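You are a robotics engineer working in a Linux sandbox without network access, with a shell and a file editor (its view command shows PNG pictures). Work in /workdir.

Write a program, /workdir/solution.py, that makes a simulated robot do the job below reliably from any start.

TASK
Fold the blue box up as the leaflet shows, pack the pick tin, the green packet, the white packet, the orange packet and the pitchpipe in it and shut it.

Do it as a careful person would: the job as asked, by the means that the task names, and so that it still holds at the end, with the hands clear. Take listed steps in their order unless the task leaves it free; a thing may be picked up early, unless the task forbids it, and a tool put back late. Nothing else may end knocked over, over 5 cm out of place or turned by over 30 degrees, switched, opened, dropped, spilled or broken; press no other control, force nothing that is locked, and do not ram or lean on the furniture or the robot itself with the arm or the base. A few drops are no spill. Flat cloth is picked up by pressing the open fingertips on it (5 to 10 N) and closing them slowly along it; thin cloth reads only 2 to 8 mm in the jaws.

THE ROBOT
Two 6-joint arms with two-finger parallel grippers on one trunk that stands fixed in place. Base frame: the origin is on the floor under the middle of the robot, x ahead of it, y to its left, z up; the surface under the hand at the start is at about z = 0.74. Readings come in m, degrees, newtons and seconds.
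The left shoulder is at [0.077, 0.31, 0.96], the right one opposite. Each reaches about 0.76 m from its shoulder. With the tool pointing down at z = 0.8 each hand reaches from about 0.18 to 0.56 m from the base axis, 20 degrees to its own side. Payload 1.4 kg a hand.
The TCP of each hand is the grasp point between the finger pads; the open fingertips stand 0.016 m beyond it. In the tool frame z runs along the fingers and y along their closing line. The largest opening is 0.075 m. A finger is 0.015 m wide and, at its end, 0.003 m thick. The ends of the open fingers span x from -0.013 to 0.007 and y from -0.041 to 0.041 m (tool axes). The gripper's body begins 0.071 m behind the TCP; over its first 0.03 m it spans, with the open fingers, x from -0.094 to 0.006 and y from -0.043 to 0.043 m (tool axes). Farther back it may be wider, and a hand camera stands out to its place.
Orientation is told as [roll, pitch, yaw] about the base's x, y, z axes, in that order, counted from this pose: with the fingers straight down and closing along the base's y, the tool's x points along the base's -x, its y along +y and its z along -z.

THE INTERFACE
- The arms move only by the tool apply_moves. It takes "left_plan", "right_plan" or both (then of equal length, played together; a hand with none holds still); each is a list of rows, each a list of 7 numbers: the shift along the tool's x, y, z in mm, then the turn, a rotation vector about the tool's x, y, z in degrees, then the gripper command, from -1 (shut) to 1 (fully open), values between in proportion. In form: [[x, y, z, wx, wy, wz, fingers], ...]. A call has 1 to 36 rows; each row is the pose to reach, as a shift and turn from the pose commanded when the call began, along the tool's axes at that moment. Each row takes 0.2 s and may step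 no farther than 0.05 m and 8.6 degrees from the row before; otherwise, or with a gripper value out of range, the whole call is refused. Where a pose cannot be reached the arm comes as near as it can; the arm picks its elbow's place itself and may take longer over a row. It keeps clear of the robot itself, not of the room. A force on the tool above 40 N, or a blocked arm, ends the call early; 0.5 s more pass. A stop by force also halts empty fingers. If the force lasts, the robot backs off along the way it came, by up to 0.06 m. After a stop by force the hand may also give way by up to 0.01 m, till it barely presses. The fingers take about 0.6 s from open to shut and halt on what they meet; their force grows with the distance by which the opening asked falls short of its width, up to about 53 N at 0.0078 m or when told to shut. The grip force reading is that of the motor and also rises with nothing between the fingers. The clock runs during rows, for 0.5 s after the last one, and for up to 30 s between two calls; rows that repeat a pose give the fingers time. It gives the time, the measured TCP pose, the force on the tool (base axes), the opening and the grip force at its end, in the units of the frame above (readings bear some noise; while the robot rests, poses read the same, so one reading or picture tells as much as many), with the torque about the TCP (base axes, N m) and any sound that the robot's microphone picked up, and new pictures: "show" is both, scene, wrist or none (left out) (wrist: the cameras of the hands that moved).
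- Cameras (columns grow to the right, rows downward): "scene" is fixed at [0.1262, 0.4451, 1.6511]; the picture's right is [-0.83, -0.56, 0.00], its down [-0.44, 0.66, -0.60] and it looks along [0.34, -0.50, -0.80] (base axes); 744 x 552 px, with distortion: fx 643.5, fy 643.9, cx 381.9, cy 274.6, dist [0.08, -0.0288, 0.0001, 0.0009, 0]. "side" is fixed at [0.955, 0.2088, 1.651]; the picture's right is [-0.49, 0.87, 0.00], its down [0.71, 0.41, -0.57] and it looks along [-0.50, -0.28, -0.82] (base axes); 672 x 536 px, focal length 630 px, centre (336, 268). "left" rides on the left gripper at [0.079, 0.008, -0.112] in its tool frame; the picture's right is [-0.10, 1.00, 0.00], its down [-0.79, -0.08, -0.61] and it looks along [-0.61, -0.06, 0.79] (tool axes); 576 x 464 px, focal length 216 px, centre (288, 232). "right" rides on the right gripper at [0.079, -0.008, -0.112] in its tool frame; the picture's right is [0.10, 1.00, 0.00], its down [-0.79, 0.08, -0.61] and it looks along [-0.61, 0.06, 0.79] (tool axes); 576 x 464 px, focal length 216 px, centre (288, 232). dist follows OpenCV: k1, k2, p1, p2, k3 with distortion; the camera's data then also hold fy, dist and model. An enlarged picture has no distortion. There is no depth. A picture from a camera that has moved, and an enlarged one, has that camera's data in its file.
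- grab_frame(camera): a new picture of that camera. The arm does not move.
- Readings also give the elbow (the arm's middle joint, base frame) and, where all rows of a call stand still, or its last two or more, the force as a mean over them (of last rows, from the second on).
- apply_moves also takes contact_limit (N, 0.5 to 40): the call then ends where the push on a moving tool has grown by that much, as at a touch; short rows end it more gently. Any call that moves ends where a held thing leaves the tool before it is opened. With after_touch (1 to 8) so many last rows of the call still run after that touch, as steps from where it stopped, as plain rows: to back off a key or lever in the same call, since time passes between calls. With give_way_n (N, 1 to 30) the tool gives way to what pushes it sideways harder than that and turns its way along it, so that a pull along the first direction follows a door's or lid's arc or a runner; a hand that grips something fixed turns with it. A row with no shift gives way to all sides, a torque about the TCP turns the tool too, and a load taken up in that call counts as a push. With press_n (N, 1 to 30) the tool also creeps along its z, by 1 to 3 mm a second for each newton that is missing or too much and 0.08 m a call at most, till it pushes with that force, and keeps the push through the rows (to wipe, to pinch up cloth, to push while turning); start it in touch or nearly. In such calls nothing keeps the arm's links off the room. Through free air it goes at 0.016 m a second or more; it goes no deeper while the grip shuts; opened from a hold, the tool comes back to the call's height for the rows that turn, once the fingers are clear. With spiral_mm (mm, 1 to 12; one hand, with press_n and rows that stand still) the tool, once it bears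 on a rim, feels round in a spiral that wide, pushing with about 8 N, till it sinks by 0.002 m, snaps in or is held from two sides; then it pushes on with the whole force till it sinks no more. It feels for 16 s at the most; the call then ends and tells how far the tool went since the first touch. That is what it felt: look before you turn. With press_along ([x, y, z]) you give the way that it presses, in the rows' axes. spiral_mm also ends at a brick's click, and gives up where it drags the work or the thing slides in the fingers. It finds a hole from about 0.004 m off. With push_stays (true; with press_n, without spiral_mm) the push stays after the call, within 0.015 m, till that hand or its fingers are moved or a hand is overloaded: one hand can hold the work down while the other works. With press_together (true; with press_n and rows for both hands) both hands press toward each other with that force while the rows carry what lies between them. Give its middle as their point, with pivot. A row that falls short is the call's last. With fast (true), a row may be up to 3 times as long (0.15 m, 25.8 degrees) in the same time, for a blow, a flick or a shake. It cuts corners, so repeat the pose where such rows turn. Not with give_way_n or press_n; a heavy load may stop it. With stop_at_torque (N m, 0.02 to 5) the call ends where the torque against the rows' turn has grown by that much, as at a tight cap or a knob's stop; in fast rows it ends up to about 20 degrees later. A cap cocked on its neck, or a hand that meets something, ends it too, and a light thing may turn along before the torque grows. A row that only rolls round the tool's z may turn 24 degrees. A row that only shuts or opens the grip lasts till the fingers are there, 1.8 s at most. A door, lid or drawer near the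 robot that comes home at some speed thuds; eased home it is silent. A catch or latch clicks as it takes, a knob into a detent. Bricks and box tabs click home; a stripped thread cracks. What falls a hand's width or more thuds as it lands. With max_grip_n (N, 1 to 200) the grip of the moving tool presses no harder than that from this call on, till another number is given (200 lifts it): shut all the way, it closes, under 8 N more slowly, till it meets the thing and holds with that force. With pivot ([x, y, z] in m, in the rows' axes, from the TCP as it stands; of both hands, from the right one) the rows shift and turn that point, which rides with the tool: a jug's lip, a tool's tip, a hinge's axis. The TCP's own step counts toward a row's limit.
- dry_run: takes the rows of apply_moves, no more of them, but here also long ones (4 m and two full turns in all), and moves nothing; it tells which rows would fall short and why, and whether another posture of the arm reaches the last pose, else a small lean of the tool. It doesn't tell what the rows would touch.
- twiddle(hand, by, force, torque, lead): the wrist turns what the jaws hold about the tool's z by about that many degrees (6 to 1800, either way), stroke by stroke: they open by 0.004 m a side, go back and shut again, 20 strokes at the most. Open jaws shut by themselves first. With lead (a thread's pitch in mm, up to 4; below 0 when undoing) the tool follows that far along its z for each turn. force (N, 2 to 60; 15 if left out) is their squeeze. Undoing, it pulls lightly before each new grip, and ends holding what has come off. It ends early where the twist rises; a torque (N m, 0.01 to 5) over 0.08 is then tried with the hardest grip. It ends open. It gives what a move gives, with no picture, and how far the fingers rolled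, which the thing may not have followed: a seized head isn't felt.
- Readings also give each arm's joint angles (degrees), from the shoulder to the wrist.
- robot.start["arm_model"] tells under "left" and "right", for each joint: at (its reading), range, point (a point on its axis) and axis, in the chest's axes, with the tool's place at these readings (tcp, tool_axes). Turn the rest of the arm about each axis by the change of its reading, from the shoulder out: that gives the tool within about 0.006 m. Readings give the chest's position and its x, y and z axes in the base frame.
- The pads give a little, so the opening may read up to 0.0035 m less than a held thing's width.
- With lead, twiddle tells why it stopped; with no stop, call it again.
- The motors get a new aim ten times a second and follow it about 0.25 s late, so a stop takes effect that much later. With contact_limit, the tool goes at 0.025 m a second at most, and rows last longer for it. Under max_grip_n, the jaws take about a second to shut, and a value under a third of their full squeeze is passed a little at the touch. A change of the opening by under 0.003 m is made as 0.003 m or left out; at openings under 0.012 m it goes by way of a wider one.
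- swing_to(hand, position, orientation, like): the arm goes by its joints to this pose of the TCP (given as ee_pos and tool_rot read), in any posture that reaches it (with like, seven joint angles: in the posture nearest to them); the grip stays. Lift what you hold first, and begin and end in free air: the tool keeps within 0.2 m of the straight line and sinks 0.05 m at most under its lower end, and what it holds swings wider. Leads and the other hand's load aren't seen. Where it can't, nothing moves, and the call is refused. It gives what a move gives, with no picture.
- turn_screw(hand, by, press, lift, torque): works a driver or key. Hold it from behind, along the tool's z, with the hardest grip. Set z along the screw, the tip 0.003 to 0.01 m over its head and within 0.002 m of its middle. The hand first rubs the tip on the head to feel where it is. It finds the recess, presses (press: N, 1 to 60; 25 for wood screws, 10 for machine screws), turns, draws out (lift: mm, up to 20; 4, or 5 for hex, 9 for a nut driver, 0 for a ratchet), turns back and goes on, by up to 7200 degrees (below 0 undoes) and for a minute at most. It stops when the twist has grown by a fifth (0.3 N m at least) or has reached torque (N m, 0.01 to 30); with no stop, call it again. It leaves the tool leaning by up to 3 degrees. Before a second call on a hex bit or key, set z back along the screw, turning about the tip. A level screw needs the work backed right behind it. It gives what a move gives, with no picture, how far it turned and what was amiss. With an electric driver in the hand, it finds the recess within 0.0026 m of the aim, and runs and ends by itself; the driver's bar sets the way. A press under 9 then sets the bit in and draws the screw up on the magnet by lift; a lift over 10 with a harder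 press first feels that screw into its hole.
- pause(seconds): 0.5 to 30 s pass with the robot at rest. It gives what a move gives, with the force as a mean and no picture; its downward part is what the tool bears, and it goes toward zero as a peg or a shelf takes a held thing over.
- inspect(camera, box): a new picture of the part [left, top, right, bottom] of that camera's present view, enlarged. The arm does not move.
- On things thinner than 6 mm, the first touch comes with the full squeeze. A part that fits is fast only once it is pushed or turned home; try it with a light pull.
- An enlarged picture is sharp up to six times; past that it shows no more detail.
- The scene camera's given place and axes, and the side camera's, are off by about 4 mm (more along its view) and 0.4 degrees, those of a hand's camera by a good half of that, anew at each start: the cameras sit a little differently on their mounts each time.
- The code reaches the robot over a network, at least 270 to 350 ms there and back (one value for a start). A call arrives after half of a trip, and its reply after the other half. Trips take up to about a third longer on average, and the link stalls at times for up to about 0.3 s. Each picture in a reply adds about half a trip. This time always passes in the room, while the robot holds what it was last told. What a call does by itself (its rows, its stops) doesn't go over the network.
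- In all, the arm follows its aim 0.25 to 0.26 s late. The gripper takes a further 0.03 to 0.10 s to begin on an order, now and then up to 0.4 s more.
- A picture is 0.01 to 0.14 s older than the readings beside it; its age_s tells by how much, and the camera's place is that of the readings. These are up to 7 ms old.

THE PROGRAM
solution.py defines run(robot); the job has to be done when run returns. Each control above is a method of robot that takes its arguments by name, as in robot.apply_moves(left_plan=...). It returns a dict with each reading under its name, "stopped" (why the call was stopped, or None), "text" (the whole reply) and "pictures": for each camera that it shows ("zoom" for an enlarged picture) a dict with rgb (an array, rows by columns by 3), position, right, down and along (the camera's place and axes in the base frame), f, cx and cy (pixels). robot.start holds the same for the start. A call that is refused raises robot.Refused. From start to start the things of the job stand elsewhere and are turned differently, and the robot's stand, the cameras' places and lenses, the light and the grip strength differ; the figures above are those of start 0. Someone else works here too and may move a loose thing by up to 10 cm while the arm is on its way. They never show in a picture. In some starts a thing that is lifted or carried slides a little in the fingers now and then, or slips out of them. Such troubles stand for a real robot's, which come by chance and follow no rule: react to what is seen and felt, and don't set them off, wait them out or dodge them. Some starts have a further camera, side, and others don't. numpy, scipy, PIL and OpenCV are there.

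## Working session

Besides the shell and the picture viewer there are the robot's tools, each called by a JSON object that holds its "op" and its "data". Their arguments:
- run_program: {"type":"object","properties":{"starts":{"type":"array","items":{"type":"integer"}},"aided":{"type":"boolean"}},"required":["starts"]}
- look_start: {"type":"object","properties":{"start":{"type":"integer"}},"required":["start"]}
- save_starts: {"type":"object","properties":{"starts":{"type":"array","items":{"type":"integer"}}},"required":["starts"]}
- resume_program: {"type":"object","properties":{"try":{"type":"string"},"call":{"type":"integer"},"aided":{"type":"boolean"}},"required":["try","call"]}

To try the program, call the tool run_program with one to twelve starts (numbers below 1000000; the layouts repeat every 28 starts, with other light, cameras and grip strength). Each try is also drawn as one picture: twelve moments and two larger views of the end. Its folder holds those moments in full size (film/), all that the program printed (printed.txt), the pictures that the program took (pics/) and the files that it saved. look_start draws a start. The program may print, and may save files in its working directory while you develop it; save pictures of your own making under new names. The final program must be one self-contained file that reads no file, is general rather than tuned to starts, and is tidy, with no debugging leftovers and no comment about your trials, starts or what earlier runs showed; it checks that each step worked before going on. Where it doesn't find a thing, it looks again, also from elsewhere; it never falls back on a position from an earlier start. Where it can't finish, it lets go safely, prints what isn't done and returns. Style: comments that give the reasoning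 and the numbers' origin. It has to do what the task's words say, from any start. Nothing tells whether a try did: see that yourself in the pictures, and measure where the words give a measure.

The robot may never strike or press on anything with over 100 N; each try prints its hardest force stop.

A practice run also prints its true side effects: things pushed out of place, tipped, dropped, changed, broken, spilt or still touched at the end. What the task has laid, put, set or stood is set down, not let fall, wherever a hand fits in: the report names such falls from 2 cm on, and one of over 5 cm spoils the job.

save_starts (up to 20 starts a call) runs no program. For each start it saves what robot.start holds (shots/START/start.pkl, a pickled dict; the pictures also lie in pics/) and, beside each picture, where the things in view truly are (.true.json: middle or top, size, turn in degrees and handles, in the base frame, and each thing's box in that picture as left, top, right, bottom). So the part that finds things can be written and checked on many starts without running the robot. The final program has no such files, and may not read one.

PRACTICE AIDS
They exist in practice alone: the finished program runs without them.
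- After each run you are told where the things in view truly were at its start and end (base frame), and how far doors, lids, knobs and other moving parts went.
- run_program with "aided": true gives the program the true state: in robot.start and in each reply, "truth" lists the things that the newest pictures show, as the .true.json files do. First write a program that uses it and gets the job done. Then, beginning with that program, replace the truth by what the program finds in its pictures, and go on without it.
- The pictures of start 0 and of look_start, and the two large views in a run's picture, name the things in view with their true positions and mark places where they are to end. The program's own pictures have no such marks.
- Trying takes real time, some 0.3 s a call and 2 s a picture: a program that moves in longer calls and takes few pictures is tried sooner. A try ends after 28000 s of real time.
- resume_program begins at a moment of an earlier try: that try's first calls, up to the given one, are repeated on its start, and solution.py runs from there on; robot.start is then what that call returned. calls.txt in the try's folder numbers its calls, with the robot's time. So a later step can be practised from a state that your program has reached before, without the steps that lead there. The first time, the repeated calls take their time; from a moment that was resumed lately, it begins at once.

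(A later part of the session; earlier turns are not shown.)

```bash
cd /workdir; sed -n 1,260p src/60_job.py
```

```text
# --------------------------------------------------------------------------- the job

# Card springs back: a crease that is held for 3 s comes to rest at about 0.58 of the angle at
# which it was held. So each one is folded well beyond where it is to stay.
DWELL = 3.0


def behind(panel, angles, x, y, lean, force=0.0, yaw=0.0):
    """Shut fingers that just touch a panel's outer face, with their ends over its point (x, y)."""
    t = panel_poses(angles)[panel]
    tip = Tip(on_panel(panel, angles, x, y, 0), lean, yaw)
    face = apply(inverse(t) @ tip.pose(np.eye(4)), np.vstack([FINE_FACE, FINE_FACE * [1, -1, 1]]) * MM)
    depth = face[inside(PANELS[panel].outline, face[:, :2]), 2].max() / MM
    return tip.but(place=tip.place - t[:3, 2] * depth, push=force * t[:3, 2])


class Job(Workplace):
    """The leaflet's steps. Places are in mm in the box's frame; the right hand does most work."""

    def lay_out(self):
        """Put the blank where both hands reach all of it, with its lid away from the robot."""
        self.station = on_table(0.425, self.lane())
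        self.until('lay the blank out', lambda: not self.misplaced(), self.settle)

    def lane(self):
        """The y at which the box is worked: between the table's middle, where there is most room,
        and 0.08 m to the right, where both hands reach best."""
        return (apply(self.table, [0.19, 0.355, 0])[1] - 0.08) / 2

    def prise(self, panel, edge, out, yaw=0, nod=0):
        """Raise a flat panel by some 13 degrees, enough for a finger to get under it.

        One fingertip stands on the table beyond the free edge, and the other on the card within
        the crease. They squeeze about as hard as the inner one's friction bears, and the edge
        clings to the outer one as the hand rocks inward."""
        out = np.array(out)
        outer = int(np.sign(rot_z(yaw)[:2, 1] @ out))

        def tip(finger, rock, z, width=74):  # the jaws' middle stays 38 mm within the edge
            place = edge + out * (finger * width / 2 - 38)
            return Tip((*place, z), (nod, 0) - rock * out, yaw, width, finger * outer)

        landing = tip(1, -7, 0).shifted(*9 * out, 0)
        self.approach(right=landing.shifted(0, 0, 65))
        self.expect({panel: (13, 0, 40)})
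        self.go(right=[landing.shifted(0, 0, 14)])
        self.go(step=8, right=[landing, landing.pressing(4), tip(1, -7, 0).pressing(4, -3 * out),
                               tip(0, -3.5, CARD / 2).pressing(15, -out)])
        self.hands.grip('right', 0, 15)
        width = self.hands.width('right')
        rock = 33 if width > 34 else 0  # else the finger has slid over the edge
        self.go(turn=4, dwell=2, right=[tip(-1, r, CARD, width).but(squeeze=True).pressing(18) for r in (0, rock)])
        self.hands.opening['right'] = self.hands.width('right')
        self.go(dwell=0.4, grip=200, right=[tip(0, rock, 36, 72)])
        self.go(right=[tip(0, rock / 2, 80, 72)])

    def hold(self, hand, tip, force):
        """Press the box down with a hand that is over the place."""
        self.go(**{hand: [tip.shifted(0, 0, 15)]})
        self.go(step=8, **{hand: [tip, tip.pressing(force)]})

    def sweep(self, panel, x, edge, nod, furthest, hardest):
        """One hand presses the card to the table, and the other takes a side or a wing over, whose
        free edge (at y = ±edge in the blank) is off the table.

        That edge clings to a finger's flank and won't slide along it, so the tip follows an arc
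        that keeps the edge 10 mm up the flank. The crease's resistance grows with its angle."""
        hand = panel.split()[0]
        s, helper = SIGN[hand], OTHER[hand]

        def tip(angle, least=0):
            lean = np.interp(angle, (25, 45, 85, 135, 160), (26 + 0.7 * rise, 26, 23, 12, 10))
            below = 10 * math.sin(math.radians(min(90, lean + angle)))
            force = np.interp(angle, (0, furthest - 15, furthest), (0, 8.5, hardest))
            touch = behind(panel, {panel: angle}, x, s * (edge - below), (nod, s * lean), force)
            push = touch.push * [1, 0, 1] - [0, s * max(least, -s * touch.push[1]), 0]
            return touch.but(place=np.maximum(touch.place, (-np.inf, -np.inf, 4)), push=push)

        # The wings are off the table while the lid is, which goes down once the finger is under one.
        # Both hands then push sideways, or the edge would slide down the flank and shove the box off.
        height = on_panel(PANELS[panel].parent, self.box.angles, x, 0, 0)[2]
        rise = min(height, 22) if height > 4 else 0
        now, least = max(self.angle(panel), rise), 3.5 * (rise > 0)
        entry, holder = tip(now).shifted(0, s * 14, 0), Tip((x, -s * 12, CARD), (nod - 4, -s * 27))
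        firm = holder.pressing(22, (0, s * least))
        touch = holder.shifted(0, 0, height) if rise else firm
        self.approach(**{hand: entry.shifted(0, s * 10, 75), helper: holder.shifted(0, 0, 80)})
        self.expect({panel: (0.58 * furthest, 0, 120)} | dict.fromkeys(carried_by(panel)[1:], (-15, -60, 10)))
        self.go(step=15, **{helper: [holder.shifted(0, 0, 40), holder.shifted(0, 0, height), touch],
                            hand: [entry.shifted(0, s * 8, 28)]})
        if rise:
            self.go(step=5, **{hand: [entry, tip(now, 1), tip(now + 5, least)], helper: [touch, touch, firm.but(push=(0, s * least, -3))]})
        angles = [*np.arange(now + 12, furthest - 20, 18), furthest - 15, furthest]
        self.go(step=8, dwell=DWELL, **{hand: [entry, tip(now)] * (not rise) + [tip(a, least) for a in angles],
                                        helper: [firm]})
        self.go(step=15, **{hand: [tip(furthest - 25).shifted(0, 0, 3), tip(furthest - 50).shifted(0, 0, 8),
                                   tip(80).shifted(0, s * 8, 20), tip(80).shifted(0, s * 20, 55)]})
        self.go(step=15, **{helper: [holder, holder.shifted(0, 0, 30), holder.shifted(0, 0, 85)]})

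    # ---- 2: the sides

    def raise_sides(self):
        """The sides have to rest nearly upright: else their ears stand too high, and jam under the
        inner wall. Beyond 135 degrees the ears meet the flat end walls and give way outward."""
        for side, s in SIGN.items():
            def attempt():
                self.until(f'prise up the {panel}', lambda: self.angle(panel) > 8,
                           lambda: self.prise(panel, (0, s * 133.2), (0, s), nod=-4))
                self.sweep(panel, 0, 133.2, 0, 149, 17)

            panel = side + ' side'
            self.until(f'fold the {panel}', lambda: self.angle(panel) > 70, attempt)

    # ---- 3: the ears

    def turn_ears(self):
        for side, (end, e) in itertools.product(HANDS, (('front', -1), ('back', 1))):
            panel = f'{side} {end} ear'
            self.until(f'fold the {panel} in', lambda: self.angle(panel) > 72,
                       lambda: self.turn_ear(panel, side, e))

    def turn_ear(self, panel, hand, e):
        """Take an ear round its crease (e: -1 in front, 1 behind) and squeeze it against its side,
        while the other hand holds the floor down. The finger starts low and leans out, so that it
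        tips the ear's end up; else that end digs into the floor."""
        s, helper = SIGN[hand], OTHER[hand]

        def tip(angle, z, lean, force=0.0, radius=44 if e < 0 else 41):
            c, n = math.cos(math.radians(angle)), math.sin(math.radians(angle))
            nod = 16 if e > 0 else np.clip(8 + angle / 3, 5, 26)
            return Tip((e * (68 + radius * c), s * (89 - radius * n), z), (-nod, s * lean),
                       push=(-e * force * n, -s * force * c, 0))

        now = min(self.angle(panel), 0)
        first, holder = tip(now - 22, 9, 30, radius=50), Tip((-35 if e < 0 else 0, -s * 28, CARD), (-5, -s * 26))
        self.approach(**{hand: first.shifted(0, s * 15, 60), helper: holder.shifted(0, 0, 70)})
        self.expect({panel: (88, -60, 120), hand + ' side': (80, 50, 95)})
        self.hold(helper, holder, 22)
        self.go(**{hand: [first]})
        self.go(step=10, dwell=DWELL, **{hand: [
            tip(now, 9, 30), tip(0, 9, 30), tip(20, 10, 30, 1.5), tip(40, 12, 30, 3), tip(60, 19, 24, 4),
            tip(80, 27, 16, 4), tip(100, 32, 8, 4), tip(118, 23, 0, 4), tip(135, 14, -2, 5, 38)]})
        self.go(step=15, **{hand: [tip(115, 12, 0), tip(90, 11, 8), tip(65, 11, 12), tip(45, 12, 15),
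                                   tip(45, 75, 15)]})
        if e > 0:  # the ears have pushed the side outward a little, so it is stood up again
            upright = behind(hand + ' side', {hand + ' side': 90}, 20, s * 124, (-12, s * 12), 3)
            self.go(step=15, dwell=1, **{hand: [upright.shifted(0, s * 25, 35), upright.shifted(0, s * 20, 0), upright]})
            self.go(step=15, **{hand: [upright.shifted(0, s * 18, 0), upright.shifted(0, s * 22, 40)]})
        self.go(**{helper: [holder.shifted(0, 0, 20), holder.shifted(0, 0, 70)]})

    # ---- 4 and 5: the front wall, and the inner wall rolled over it

    def build_front(self):
        def rolled():
            return self.angle('front') > 80  # it stays so only while the inner wall holds it

        self.station = on_table(0.44, self.lane())  # farther out, so that the hand clears the trunk
        self.hands.clicks = 0
        self.until('lock the front wall', lambda: rolled() and self.hands.clicks > 0,
                   lambda: self.press_wall() if rolled() else self.roll_front(), tries=7)
        self.box = self.box.folded({'top': 82, 'inner': 97})

    def press_wall(self):
        """The tabs click home when the inner edge of the wall's top is pressed down over them."""
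        top = Tip((-66.5, 0, 50), (6, 0))
        self.approach(right=top.shifted(0, 0, 30))
        self.expect({'front': (90, 0, 100)})
        self.go(step=8, dwell=DWELL, right=[top.shifted(0, 0, 7), top.pressing(20)])
        self.go(right=[top.shifted(0, 0, 10), top.shifted(0, 0, 50)])

    def roll_front(self):
        """The left hand pinches the left side upright and presses the box down, while the right one
        brings up the front wall and rolls the inner wall over the ears."""
        slope = 90 - self.angle('left side')
        slant, pinch = Tip((5, 87.5, 3), (-8, slope), 0, 34), Tip((5, 86.5, 3), (-8, 0))
        self.approach(left=slant.shifted(0, 65 * math.tan(math.radians(slope)), 65),
                      right=Tip((-175, -45, 100), (-8, 0), 90))
        self.go(left=[slant.shifted(0, 2, 10)])
        self.go(step=8, dwell=0.4, left=[pinch.but(width=16), pinch.but(width=10).pressing(4), pinch.pressing(4)])
        front, curl = self.angle('front'), self.angle('top') + self.angle('inner')
        self.expect({h + ' side': (90, 60, 95) for h in HANDS} | {'front': (90, 0, 100), 'inner': (98, 0, 110)})
        if front + curl < 75:
            self.lift_front(pinch, front, curl)
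        else:  # it has sprung back from an earlier attempt, and already leans over the ears
            start = self.outside(front, 36, -25, 66).shifted(-12, 0, 0)
            self.go(left=[pinch.pressing(14)], right=[start.shifted(-10, 0, 45), start])
            self.go(step=9, right=[self.outside(angle, 36, -25, 66) for angle in (front, (front + 90) / 2, 90)]
                    + [self.outside(90, 36, -8, 45), self.outside(90, 27, 0, 36)])
        self.lock_front()
        self.go(left=[pinch.but(width=30).shifted(0, 0, z) for z in (1, 70)])

    @staticmethod
    def outside(front, height, nod, width):
        """Open jaws with the outer pad on the front wall, its end this far up that wall."""
        overhang = (48 - height) * max(0, math.tan(math.radians(nod + 90 - front)))
        return Tip(on_panel('front', {'front': front}, -71.5 - height, -45, 0.5 + overhang), (nod, -8), 90, width, 1)

    def lift_front(self, pinch, front, curl):
        """One finger carries the inner wall up and over, which brings the front wall after it. To let
        it under that wall's edge, the left hand first tips the box up a little."""
        def lifting(front, curl, nod, along=0.0):
            # The edge clings 10 mm up the finger's flank while the finger pushes along the card.
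            # The strip's two creases give in about the ratio that the pictures show.
            edge = on_panel('inner', {'front': front, 'top': 0.3 * curl, 'inner': 0.7 * curl}, -173.7, -45, 0)
            push = rot_vec((0, front + curl, 0)) @ [along, 0, 2 * (curl > 0)]
            return Tip(edge + rot_vec((0, nod, 0)) @ [-4, 0, -10], (nod, 0), 90, push=push)

        def carried(front, curl):  # the jaws open, so that the other finger comes down outside
            a = front + curl
            nod, width, force, at = (np.interp(a, (123, 145, 163, 178, 190, 203, 221, 243), values) for values in (
                (-20, -18, -12, -8, -5, -5, -3, 0), (0, 0, 25, 52, 66, 66, 52, 30),
                (3, 4, 5, 7, 8, 8, 7, 3), (162, 160, 158, 156, 156, 156, 158, 160)))
            top = max(curl / 3, curl - 80)
            place = on_panel('inner', {'front': front, 'top': top, 'inner': curl - top}, -at, -45, 2.5)
            push = rot_vec((0, a, 0)) @ [0, 0, force]
            return Tip(place, (nod, -8), 90, width, -1, np.minimum(push, (np.inf, np.inf, 0)))

        height = on_panel('inner', self.box.angles, -173.7, -45, 0)[2]
        tilt = math.degrees(max(0, 20 - height) / 245)  # the edge lies 245 mm from the back crease
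        front = max(front, 9 - curl / 2)
        entry = lifting(front, curl, -8).shifted(-10, 0, 0)
        self.go(step=15, left=[pinch.but(carry=turn_about(PANELS['floor'].point, (0, 1, 0), tilt))], right=[entry])
        self.go(step=7, right=[lifting(front, curl, -14, 2)])
        self.go(step=4, left=[pinch, pinch.pressing(14)], right=[lifting(front, curl, -14, 4)])
        self.go(step=7, right=[lifting(f, max(c, curl), nod, along) for f, c, nod, along in
                               ((front - 3, 20, -14, 5), (15, 27, -17, 4), (28, 32, -20, 2), (42, 36, -20, 0))
                               if f > front - 4])
        self.go(step=9, right=[carried(f, max(c, curl)) for f, c in (
            (60, 40), (78, 45), (90, 55), (88, 75), (86, 92), (85, 105), (85, 118), (86, 135), (88, 155))])

    def lock_front(self):
        """Squeezed low down by a rising finger, the tabs scrape over the floor to its slots. The hand
        leans inward, or its pads would squash the wall's top; sliding down, it draws the tabs in."""
        self.go(step=6, right=[self.outside(90, 18, 0, 22), self.outside(90, 6, 4, 28)])
        for height, width in ((6, 24), (7, 20), (9, 16)):
            self.go(step=6, dwell=0.4, right=[self.outside(90, height, 4, width)])
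        astride = self.outside(90, 11, 4, 12.5).but(squeeze=True)
        self.go(dwell=1.2, grip=22, right=[astride])
        self.go(step=4, dwell=1.2, right=[astride.shifted(0, 0, -8).pressing(10)])
        self.hands.grip('right', 20)
        self.go(right=[Tip((-68.5, -45, 10), (0, -8), 90, 40), Tip((-68.5, -55, 80), (0, -8), 90, 40)])

    # ---- 6 and 7: the back wall, the flap and the wings

    def crease_back(self):
        self.until('crease the back wall', lambda: self.angle('back') > 28 and self.angle('floor') < 8,
                   self.roll_tray)

    def roll_tray(self):
        """The back wall lies flat between the floor and the lid, out of any finger's reach. So the
        tray is taken by its right side and stood on that wall, which makes the same fold. It is
        then put down nearer to the robot, where the hands reach the lid."""
        def about_crease(tilt, back=0.0, lift=1.0):
            return pose((-back * MM, 0, lift * MM)) @ turn_about(PANELS['floor'].point, (0, 1, 0), tilt)

        tilt = self.angle('floor') if self.angle('floor') > 8 else 0.0
        pinch = Tip((22, -86.5, 13), (-50, 0), carry=about_crease(tilt, lift=0))
        self.approach(right=pinch.but(width=30).shifted(0, 0, 70))
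```

```bash
cd /workdir; sed -n 260,490p src/60_job.py; cat src/90_dev.py
```

```text
        self.approach(right=pinch.but(width=30).shifted(0, 0, 70))
        self.go(right=[pinch.but(width=30).shifted(0, 0, 4)])
        self.go(step=8, dwell=0.4, right=[pinch.but(width=16), pinch.but(width=8), pinch])

        edge = apply(self.table, [0, 0.355, 0])[0]
        self.station = on_table(max(0.35, edge + 0.08), self.lane() - 0.005, -5)
        # Upright, the hand leans 40 degrees outward and reaches only to x = 0.32, so the tray slides
        # toward the robot as it rolls; its crease stays 25 mm or more within the table's edge.
        slide = (self.station[0, 3] + 0.0715 - max(0.31, edge + 0.025)) / MM
        self.box = Box(self.station, self.box.angles)
        self.expect({'floor': (0, 0, 60), 'back': (38, 0, 60)})

        def rolled(tilt, lift=1.0):
            return pinch.but(carry=about_crease(tilt, slide * max(0, tilt - 8) / 82, lift))

        self.go(step=20, holding=True, right=[rolled(max(tilt, 8), 3)])
        self.go(step=15, turn=6, dwell=DWELL, holding=True,
                right=[rolled(t) for t in (20, 30, 45, 60, 75, 90) if t > tilt])
        self.go(step=15, turn=6, holding=True,
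                right=[rolled(75), rolled(60, 2), rolled(45, 3), rolled(20, 3), rolled(0, 2), rolled(0, 0)])
        free = pinch.but(width=24, carry=pose())
        self.go(right=[free, free.but(lean=(-35, 0)).shifted(0, 0, 20),
                       free.but(lean=(-20, 0)).shifted(0, 0, 70)])

    def fold_flap(self):
        def attempt():
            self.crease_back()
            self.fork_flap()

        self.until('fold the flap', lambda: self.angle('flap') > 40 and self.angle('back') < 20, attempt)

    def fork_flap(self):
        """The raised lid is taken between the open jaws, one finger behind the flap and one on the
        lid's face. They shut as they lay the lid back, which folds the flap and flattens the back
        wall again, so that the wings can be pressed against the table."""
        def fork(back, nod, width, inward=25, force=0, pull=0):
            a = math.radians(back)
            return Tip(on_panel('lid', {'back': back}, 251.5 - inward, -35, -CARD), (nod, -8), 90, width, 1,
                       (force * math.sin(a) - pull, 0, -force * math.cos(a)))

        def closing(back, nod, force=0):
            # The flap's end (38.4 mm from its crease) stays at the depth on the outer finger at
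            # which it was caught, as it won't slide there.
            slope = math.radians(back + nod)
            share = min(1, (depth - 25 * math.sin(slope)) / 38.4)
            return fork(back, nod, max(25, 38.4 * math.sqrt(1 - share ** 2) + 25 * math.cos(slope) - 4),
                        force=force, pull=4)

        holder = Tip((-25, 20, CARD), (-14, 0), -20, 60)
        self.approach(left=holder.shifted(0, 0, 80),
                      right=fork(self.angle('back'), -17, 72, 29).shifted(-12, 0, 45))
        self.hold('left', holder, 20)
        back = self.angle('back')
        depth = 63 * math.sin(math.radians(back - 17))
        self.expect({'back': (10, 0, 45), 'flap': (52, 0, 80)})
        self.go(right=[fork(back, -17, 72, 29)])
        self.go(step=8, right=[closing(back, -17)])
        self.go(step=8, right=[closing(0.7 * back + 3.6, -20, 1),
                               closing(0.4 * back + 7.2, -24, 2), closing(12, -31, 3)])
        self.go(step=8, dwell=DWELL, right=[fork(10, -28, 8, 8, 2)])
        self.go(step=15, right=[fork(11, -28, 50, 15), fork(22, -25, 50, 15),
                                fork(22, -25, 50, 15).shifted(-20, 0, 50)])
        self.go(left=[holder.shifted(0, 0, 20), holder.shifted(0, 0, 80)])

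    def fold_wings(self):
        def attempt():
            if on_panel(panel, self.box.angles, 192, SIGN[side] * 120.3, 0)[2] < 6:
                self.prise(panel, (192, SIGN[side] * 120.3), (0, SIGN[side]), nod=-24)
            else:
                self.sweep(panel, 192, 120.3, -24, 160, 10)

        for side in HANDS:
            panel = side + ' wing'
            self.until(f'fold the {panel}', lambda: self.angle(panel) > 86, attempt)

    # ---- the things

    def pack(self):
        self.until('pack all five things', lambda: len(self.packed) == len(THINGS), self.pack_next, tries=20)

    def pack_next(self):
        """Pack the first thing that is still waiting, or lay it so that it can be."""
        for thing in (thing for thing in THINGS if thing not in self.packed):
            if thing not in self.places:
                self.locate(thing, 'right')
            try:
                if way := self.way_to_slot(thing, self.places[thing]):
                    self.carry(thing, *way)
                elif not self.bring_near(thing):
                    continue
            except Slipped:
                print(f'The {thing.name} slipped.')
                self.let_go()
                self.locate(thing, 'right')
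            if self.in_box(thing, 4) and gap(self.places[thing], self.slot(thing))[0] < 0.014:
                self.packed.add(thing)
            return
        raise Trouble('no hand can get at the rest')

    def bring_near(self, thing):
        """Lay a thing beside the box, turned for its slot; failing that, take it half the way."""
        def packable(goal):  # even if the thing ends a little off it
            return all(self.way_to_slot(thing, goal @ pose(0.01 * off, rot_z(10 * off[0])))
                       for off in np.array([(0, 0, 0), (1, 1, 0), (-1, -1, 0)]))

        here, outlines = self.places[thing], self.box.outlines()
        side = np.sign(apply(inverse(self.box.frame), here[:3, 3])[1])
        beside = apply(self.box.frame, [0.02, side * 0.18, 0])
        goals = (on_table(*spot[:2], thing.slot[2] + turn) for spot in self.free_spots(thing, outlines, beside)
                 for turn in (0, 180, 35, 215, -35, 145))
        halfway = (pose(spot, here[:3, :3]) for spot in self.free_spots(thing, outlines, (here[:3, 3] + beside) / 2))
        return self.shift_thing(thing, filter(packable, goals)) or self.shift_thing(thing, halfway)

    def slot(self, thing):
        x, y, _ = thing.slot
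        return self.box.frame @ pose((x * MM, y * MM, CARD * MM))

    def way_to_slot(self, thing, frame):
        """How to take a thing from here to its slot, where the jaws close along y, or None."""
        turns = range(0, 360, 30) if thing.round else (thing.slot[2], thing.slot[2] + 180)
        turns = [turn for turn in turns if abs(wrap(heading(frame) + turn)) < 110]
        for grip in self.grips(thing, frame, sorted(turns, key=lambda t: abs(wrap(heading(frame) + t))),
                               [(-18, 0), (-26, 0)]):
            if lift := self.lift_for(thing, grip, self.slot(thing)):
                return grip, self.slot(thing), lift
        return None

    # ---- 8: the lid

    def shut(self):
        def closure():
            return self.angle('back') + self.angle('lid')

        def attempt():
            try:
                if closure() < 155:
                    self.swing_lid()
                else:  # it stays so low only where the flap's end is caught on or behind the front wall
                    self.approach(right=self.straddle(self.angle('lid'), 85).shifted(-8, 0, 45))
                if closure() < 170:
                    self.tuck_flap()
                self.press_lid()
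            finally:
                self.expect({'back': (88, 0, 95), 'flap': (88, 30, 115), 'lid': (92, 0, 95)})

        self.until('shut the lid', lambda: closure() > 176 and self.angle('back') > 80, attempt)

    def swing_lid(self):
        """The right hand hooks a finger behind the flap and draws the lid over the box, while the left
        one holds the front wall down. The lid stays nearly in line with the back wall until that
        stands, so that the wings pass over the ears."""
        def hook(back, lid, flap, nod):
            # At first the flap's end lies on the finger's flank, and later the finger's end on the flap.
            slope = max(back + lid + flap, 90 - nod)
            end = on_panel('flap', {'back': back, 'lid': lid, 'flap': flap}, 289.9, -30, 0)
            return Tip(end + rot_vec((0, -slope, 0)) @ [-22, 0, -4], (nod, -18), 90)

        now = [self.angle(name) for name in ('back', 'lid', 'flap')]
        way = [hook(*np.maximum(now, angles), nod) for *angles, nod in (
            (0, 0, 0, -24), (20, 4, 54, -24), (34, 9, 56, -24), (50, 18, 58, -24), (70, 25, 62, -24),
            (85, 30, 64, -26), (90, 42, 66, -30), (90, 52, 68, -32))]
        holder = Tip((-68, 55, 51), (-33, 40), -80)
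        self.approach(left=holder.shifted(0, 0, 30), right=way[0].shifted(6, 0, 50))
        self.go(step=8, left=[holder, holder.pressing(10)],
                right=[way[0].shifted(6, 0, 25), way[0].shifted(10, 0, 0)])
        self.expect({'back': (90, 0, 95), 'flap': (58, 30, 80), 'lid': (55, 0, 95)})
        self.go(step=15, right=way)
        self.go(step=15, left=[holder, holder.shifted(-8, 8, 15), holder.shifted(-10, 70, 35)])
        self.go(step=8, right=[hook(90, 59, 70, -34)])
        self.look()
        if self.angle('back') < 75 or self.angle('lid') < 45:
            raise Trouble('the lid has not come along')

    @staticmethod
    def straddle(lid, flap, force=0):
        """Open jaws astride the corner of lid and flap, the front finger's end 22 mm down the flap. At a
        flap of 106 degrees the rear one just touches the lid, and keeps the push from opening it."""
        angles = {'back': 90, 'lid': lid, 'flap': flap}
        return Tip(on_panel('flap', angles, 273.5, -15, 1), (min(32 - lid, -33), -18), 90, 29, 1,
                   force * panel_poses(angles)['flap'][:3, 2])

    @staticmethod
    def on_lid(lid, nod):
        """The rear finger's end on the lid, 22 mm from the flap."""
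        return Tip(on_panel('lid', {'back': 90, 'lid': lid}, 229.5, -15, 1), (nod, -18), 90, 34, -1)

    def tuck_flap(self):
        """Bend the flap so far that its end passes behind the front wall (98 degrees is the least), and
        lower it in. That takes 10 N, so the left hand stands behind the box as a stop."""
        stop, now = Tip((86, 0, 0), (-9, 30), -4, 55, 1), max(58, self.angle('lid'))
        self.travel(left=stop.shifted(15, 30, 60))
        self.go(left=[stop.shifted(10, 0, 20)])
        self.go(step=6, left=[stop.shifted(1, 0, 8), stop, stop.pressing(15)])
        self.go(step=6, right=[self.straddle(now, 68).shifted(0, -5, 3)])
        self.go(step=6, dwell=1, right=[self.straddle(max(now, lid), flap, force) for lid, flap, force in
                                        ((61, 85, 1), (64, 98, 2), (65, 106, 3), (65, 106, 10))])
        self.expect({'flap': (100, 60, 115), 'lid': (max(now, 67), 50, 85)})
        self.look()
        self.go(step=4, right=[self.straddle(lid, 106, 10) for lid in (70, 75, 79) if lid > min(now, 78)])
        self.go(step=4, right=[self.straddle(80, 100, 2), self.on_lid(82, -28).pressing(2)])
        self.go(step=15, left=[stop.shifted(3, 0, 5), stop.shifted(10, 10, 20),
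                               stop.shifted(15, 60, 60), Tip((100, 130, 90), (-10, 20), 0, 50)])
        self.go(step=6, right=[self.on_lid(83, -8).pressing(2)])

    def press_lid(self):
        """The flap's spring against the inner wall keeps the lid where it is pressed to."""
        shut = self.on_lid(90, 0)
        self.go(step=6, dwell=DWELL, right=[self.on_lid(85, 0), shut.pressing(10)])
        self.go(step=15, right=[shut.shifted(0, 0, 10), shut.shifted(0, -30, 80), shut.shifted(-20, -40, 170)])

    def steps(self):
        return [self.survey, self.lay_out, self.raise_sides, self.turn_ears, self.build_front,
                self.crease_back, self.fold_flap, self.fold_wings, self.pack, self.shut, self.travel_alone]


def run(robot):
    job = Job(robot)
    for step in job.steps():
        try:
            step()
        except Trouble as trouble:
            print(f'Not done: {trouble}.')
            job.let_go()
            return
    print('The box is folded, packed and shut.')


# ---- dev only
import pickle,time,os,sys,glob,traceback
np.set_printoptions(suppress=True,linewidth=200,precision=1); cv2.setNumThreads(1)
NOSIDE=lambda k:k%2; STOP=None; CHEAT=False; ZOOM=True
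TRUE={'left side':'left side','right side':'right side','left front ear':'left front ear','right front ear':'right front ear','left back ear':'left back ear','right back ear':'right back ear','front wall':'front','wall top':'top','inner wall':'inner','back wall':'back','lid':'lid','lid flap':'flap','left lid wing':'left wing','right lid wing':'right wing'}
def ab(n): return ''.join(w[0] for w in n.split()) if ' ' in n else n
def caller():
    f=sys._getframe(2); skip=('go','play','travel','travel_alone','approach','<lambda>','hold','bear','grip','dplay','dlook','g','look','attempt','views','view','<listcomp>')
    while f.f_code.co_name in skip: f=f.f_back
    return f'{f.f_code.co_name}:{f.f_lineno}'
class Tap:
    def __init__(s,robot): s.r=robot; s.start=dict(robot.start); s.Refused=robot.Refused; s.n=0; s.seen={}; s.truth={}; s.pics=[]; s.job=None; s.take(robot.start)
    def take(s,r):
        ch=''
        for t in r.get('truth',[]):
            s.truth[t['name']]=t
            if 'now' in t and t['name'][9:] in TRUE:
                k=TRUE[t['name'][9:]]
                if abs(t['now']-s.seen.get(k,0))>=1.5: ch+=f" {ab(k)}:{t['now']:.0f}"; s.seen[k]=t['now']
        return ch
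    def box(s):
        b=s.truth.get('blue box'); return b and on_table(*b['centre'][:2],b['yaw']+90)
    def __getattr__(s,k):
        f=getattr(s.r,k)
        def g(**kw):
            r=f(**kw); s.n+=1; ch=s.take(r); J=s.job
            if k=='grab_frame': s.pics.append((kw['camera'],{**J.hands.reply,**r}))
            elif k=='swing_to': LOG.write(f">> {s.n} RESYNC {kw['hand']} {caller()}\n")
            elif k=='apply_moves' and J.box is not None:
                o=''; H=J.hands; H.reply=r; B=J.box.frame
                for h in HANDS:
                    p=(inverse(B)@H.tip(h))[:3,3]*1000
                    if p[2]<125 and (h+'_plan' in kw or ch): o+=f" {h[0]}({p[0]:.0f},{p[1]:.0f},{p[2]:.0f})w{H.width(h):.0f}F{tuple(int(round(x)) for x in B[:3,:3].T@r[h+'_ft_force'])}".replace(', ',',')
                if s.box() is not None:
                    b=s.truth['blue box']; c=apply(inverse(B),b['centre'])*1000-s.bias; o+=f" box({c[0]:.0f},{c[1]:.0f},{c[2]:.0f}){wrap(b['yaw']+90-heading(B)):.0f}/{b.get('tilt')}"
                x=' '.join(l[:100] for l in r['text'].split('\n') if 'heard' in l or 'stopped' in l or 'reach' in l)
                LOG.write(f"{s.n} {caller()}{o}{ch} {x}\n"); LOG.flush()
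            return r
        return g
    bias=np.zeros(3)
def small(r):
    r=dict(r); r['pictures']={c:{**p,'rgb':cv2.imencode('.png',np.asarray(p['rgb']))[1]} for c,p in r['pictures'].items()}; r.pop('arm_model',0); return r
def dump(J,tag,**more):
    T=J.hands.robot; T.k=getattr(T,'_k',0) if '_k' in T.__dict__ else 0; T._k=T.k+1
    pickle.dump(dict(tag=tag,pics=[(c,small(r)) for c,r in T.pics],mount=J.eyes.errors,cov=J.eyes.covariance,offset=J.hands.offset,truth=dict(T.truth),seen=dict(T.seen),model=MODEL,**more),open(f'look{T.n:03d}.pkl','wb')); T.pics=[]
class DevJob(Job):
    def look(s,step_back=False):
        T=s.hands.robot; T.pics=[]; prior=(s.box.frame,dict(s.box.angles)); doubts=dict(s.doubts); tag=caller(); t0=time.process_time(); views=[]
        ok=False; v0=s.eyes.views
        def keep(h):
            views[:]=v0(h); return list(views)
        s.eyes.views=keep
        try: r=super().look(step_back); ok=True; return r
        finally:
            s.eyes.views=v0; views=views if ok else []
            o=f'{T.n} LOOK {tag} {len(T.pics)}p {time.process_time()-t0:.1f}s {"/".join(str(int(x)) for x in agreement(views,s.box)) if views else "FAILED"}'
            if T.box() is not None:
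                e=inverse(s.box.frame)@T.box(); o+=f' e({e[0,3]*1000-T.bias[0]:.0f},{e[1,3]*1000-T.bias[1]:.0f}){heading(e):.1f}'
            if s.station is not None: e=inverse(s.station)@s.box.frame; o+=f' s({e[0,3]*1000:.0f},{e[1,3]*1000:.0f}){heading(e):.0f}'
            o+=''.join(f' {ab(k)}:{s.angle(k):.0f}'+(f'({T.seen.get(k,0):.0f})' if T.truth else '') for k in PANELS if k in doubts or (T.truth and abs(s.angle(k)-T.seen.get(k,0))>6))
            LOG.write(o+'\n'); LOG.flush(); dump(s,tag,prior=prior,doubts=doubts,result=(s.box.frame,dict(s.box.angles)))
            if CHEAT and T.truth: s.box=s.box.folded({k:T.seen[k] for k in doubts if k in T.seen})
    def has_moved(s,thing,views):
        a=s.places[thing]; r=super().has_moved(thing,views)
        if s.places[thing] is not a: LOG.write(f'>> refound {gap(a,s.places[thing])[0]*1000:.0f}{s.errors([thing])}\n')
        return r
    def errors(s,things):
        T=s.hands.robot; o=''
        for th in things:
            t=T.truth.get(th.name); f=s.places.get(th)
            if f is None: o+=f' {th.name[:5]}:--'
            elif t: e=(np.array(t['centre'])-f[:3,3]-s.box.frame[:3,:3]@T.bias/1000)*1000; o+=f" {th.name[:5]}:({e[0]:.0f},{e[1]:.0f}){0 if th.round else wrap(heading(f)-t['yaw'],180):.0f}"
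        return o
    def locate(s,thing,hand):
        T=s.hands.robot; T.pics=[]; tag=caller(); old=s.places.get(thing)
        try: super().locate(thing,hand)
        finally:
            LOG.write(f"{T.n} LOCATE {tag} {len(T.pics)}p{s.errors([thing])} moved {0 if old is None or thing not in s.places else gap(old,s.places[thing])[0]*1000:.0f}\n"); dump(s,tag,thing=thing.name,old=old,table=s.table,result=(s.box.frame,dict(s.box.angles)))
    def survey(s):
        T=s.hands.robot
        try: super().survey()
        finally:
            if T.box() is not None and s.box: e=inverse(s.box.frame)@T.box(); T.bias=np.r_[e[:2,3]*1000,0]
            LOG.write(f'SURVEY table {s.table[:2,3]*1000} {heading(s.table):.1f} box {s.box.frame[:2,3]*1000} {heading(s.box.frame):.0f} bias {T.bias[:2]}{s.errors(THINGS)} off {s.hands.offset} m {[s.eyes.errors[h][:3] for h in HANDS]}\n'.replace('array',''))
    def tour(s):
        v=super().tour(); dump(s,'survey',table=s.table,result=(s.box.frame,{})); return v
def state(J):
    T=J.hands.robot
    return dict(aim=J.hands.aim,opening=J.hands.opening,errors=J.eyes.errors,cov=J.eyes.covariance,fixed=J.eyes.fixed,table=J.table,box=(J.box.frame,J.box.angles),station=J.station,doubts=J.doubts,
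        places={t.name:f for t,f in J.places.items()},packed=[t.name for t in J.packed],seen=T.seen,truth=T.truth,bias=T.bias,n=T.n,model=MODEL,clock=J.hands.reply['clock'],ee=J.hands.reply['right_ee_pos'])
def run(robot):
    global LOG,MODEL
    LOG=open('log.txt','w'); T=Tap(robot); first=0; S=None
    if robot.start['clock']>1:
        for f in sorted(glob.glob('/workdir/runs/*/state_*.pkl'))[::-1]:
            if abs(float(f.split('_')[-1][:-4])-robot.start['clock'])<8:
                S=pickle.load(open(f,'rb'))
                if np.abs(np.array(S['ee'])-robot.start['right_ee_pos']).max()<.003: break
                S=None
        T.start.update({k:v for k,v in S['model'].items() if k not in T.start}); T.start.setdefault('pictures',{})
    MODEL={k:T.start[k] for k in('arm_model','chest position','chest axes')}
    J=T.job=DevJob(T)
    if not S and NOSIDE(round(robot.start['right_ee_pos'][0]*1e4)): J.eyes.fixed=['scene']; J.eyes.forget(); LOG.write('>> NOSIDE\n')
    if S:
        H=J.hands; H.aim,H.opening=S['aim'],S['opening']; J.eyes.errors,J.eyes.covariance,J.eyes.fixed=S['errors'],S['cov'],S['fixed']; H.offset={h:J.eyes.errors[h,'joints'] for h in HANDS}; J.table,J.station,J.doubts=S['table'],S['station'],S['doubts']; J.box=Box(*S['box'])
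        N={t.name:t for t in THINGS}; J.places={N[k]:f for k,f in S['places'].items()}; J.packed={N[k] for k in S['packed']}; T.seen,T.truth,T.bias,T.n=S['seen'],S['truth'],S['bias'],S['n']; first=S['next']
    say=lambda *a:(LOG.write('>> '+' '.join(map(str,a))+'\n'),LOG.flush())
    globals()['print']=say; t0=time.time(); res='done'
    for k,step in list(enumerate(J.steps()))[first:]:
        try: step()
        except Trouble as e: res=f'NOT DONE {step.__name__}: {e}'; say(res); J.let_go(); break
        except Exception: res='CRASH '+step.__name__; say(res,traceback.format_exc()); break
        say('END',step.__name__,'call',T.n,f"t={J.hands.reply['clock']:.0f} real={time.time()-t0:.0f} cpu={time.process_time():.0f}")
        pickle.dump({**state(J),'next':k+1},open(f"state_{T.n}_{J.hands.reply['clock']:.2f}.pkl",'wb'))
        if step.__name__==STOP: break
    sys.stdout.write(res+'\n')
```

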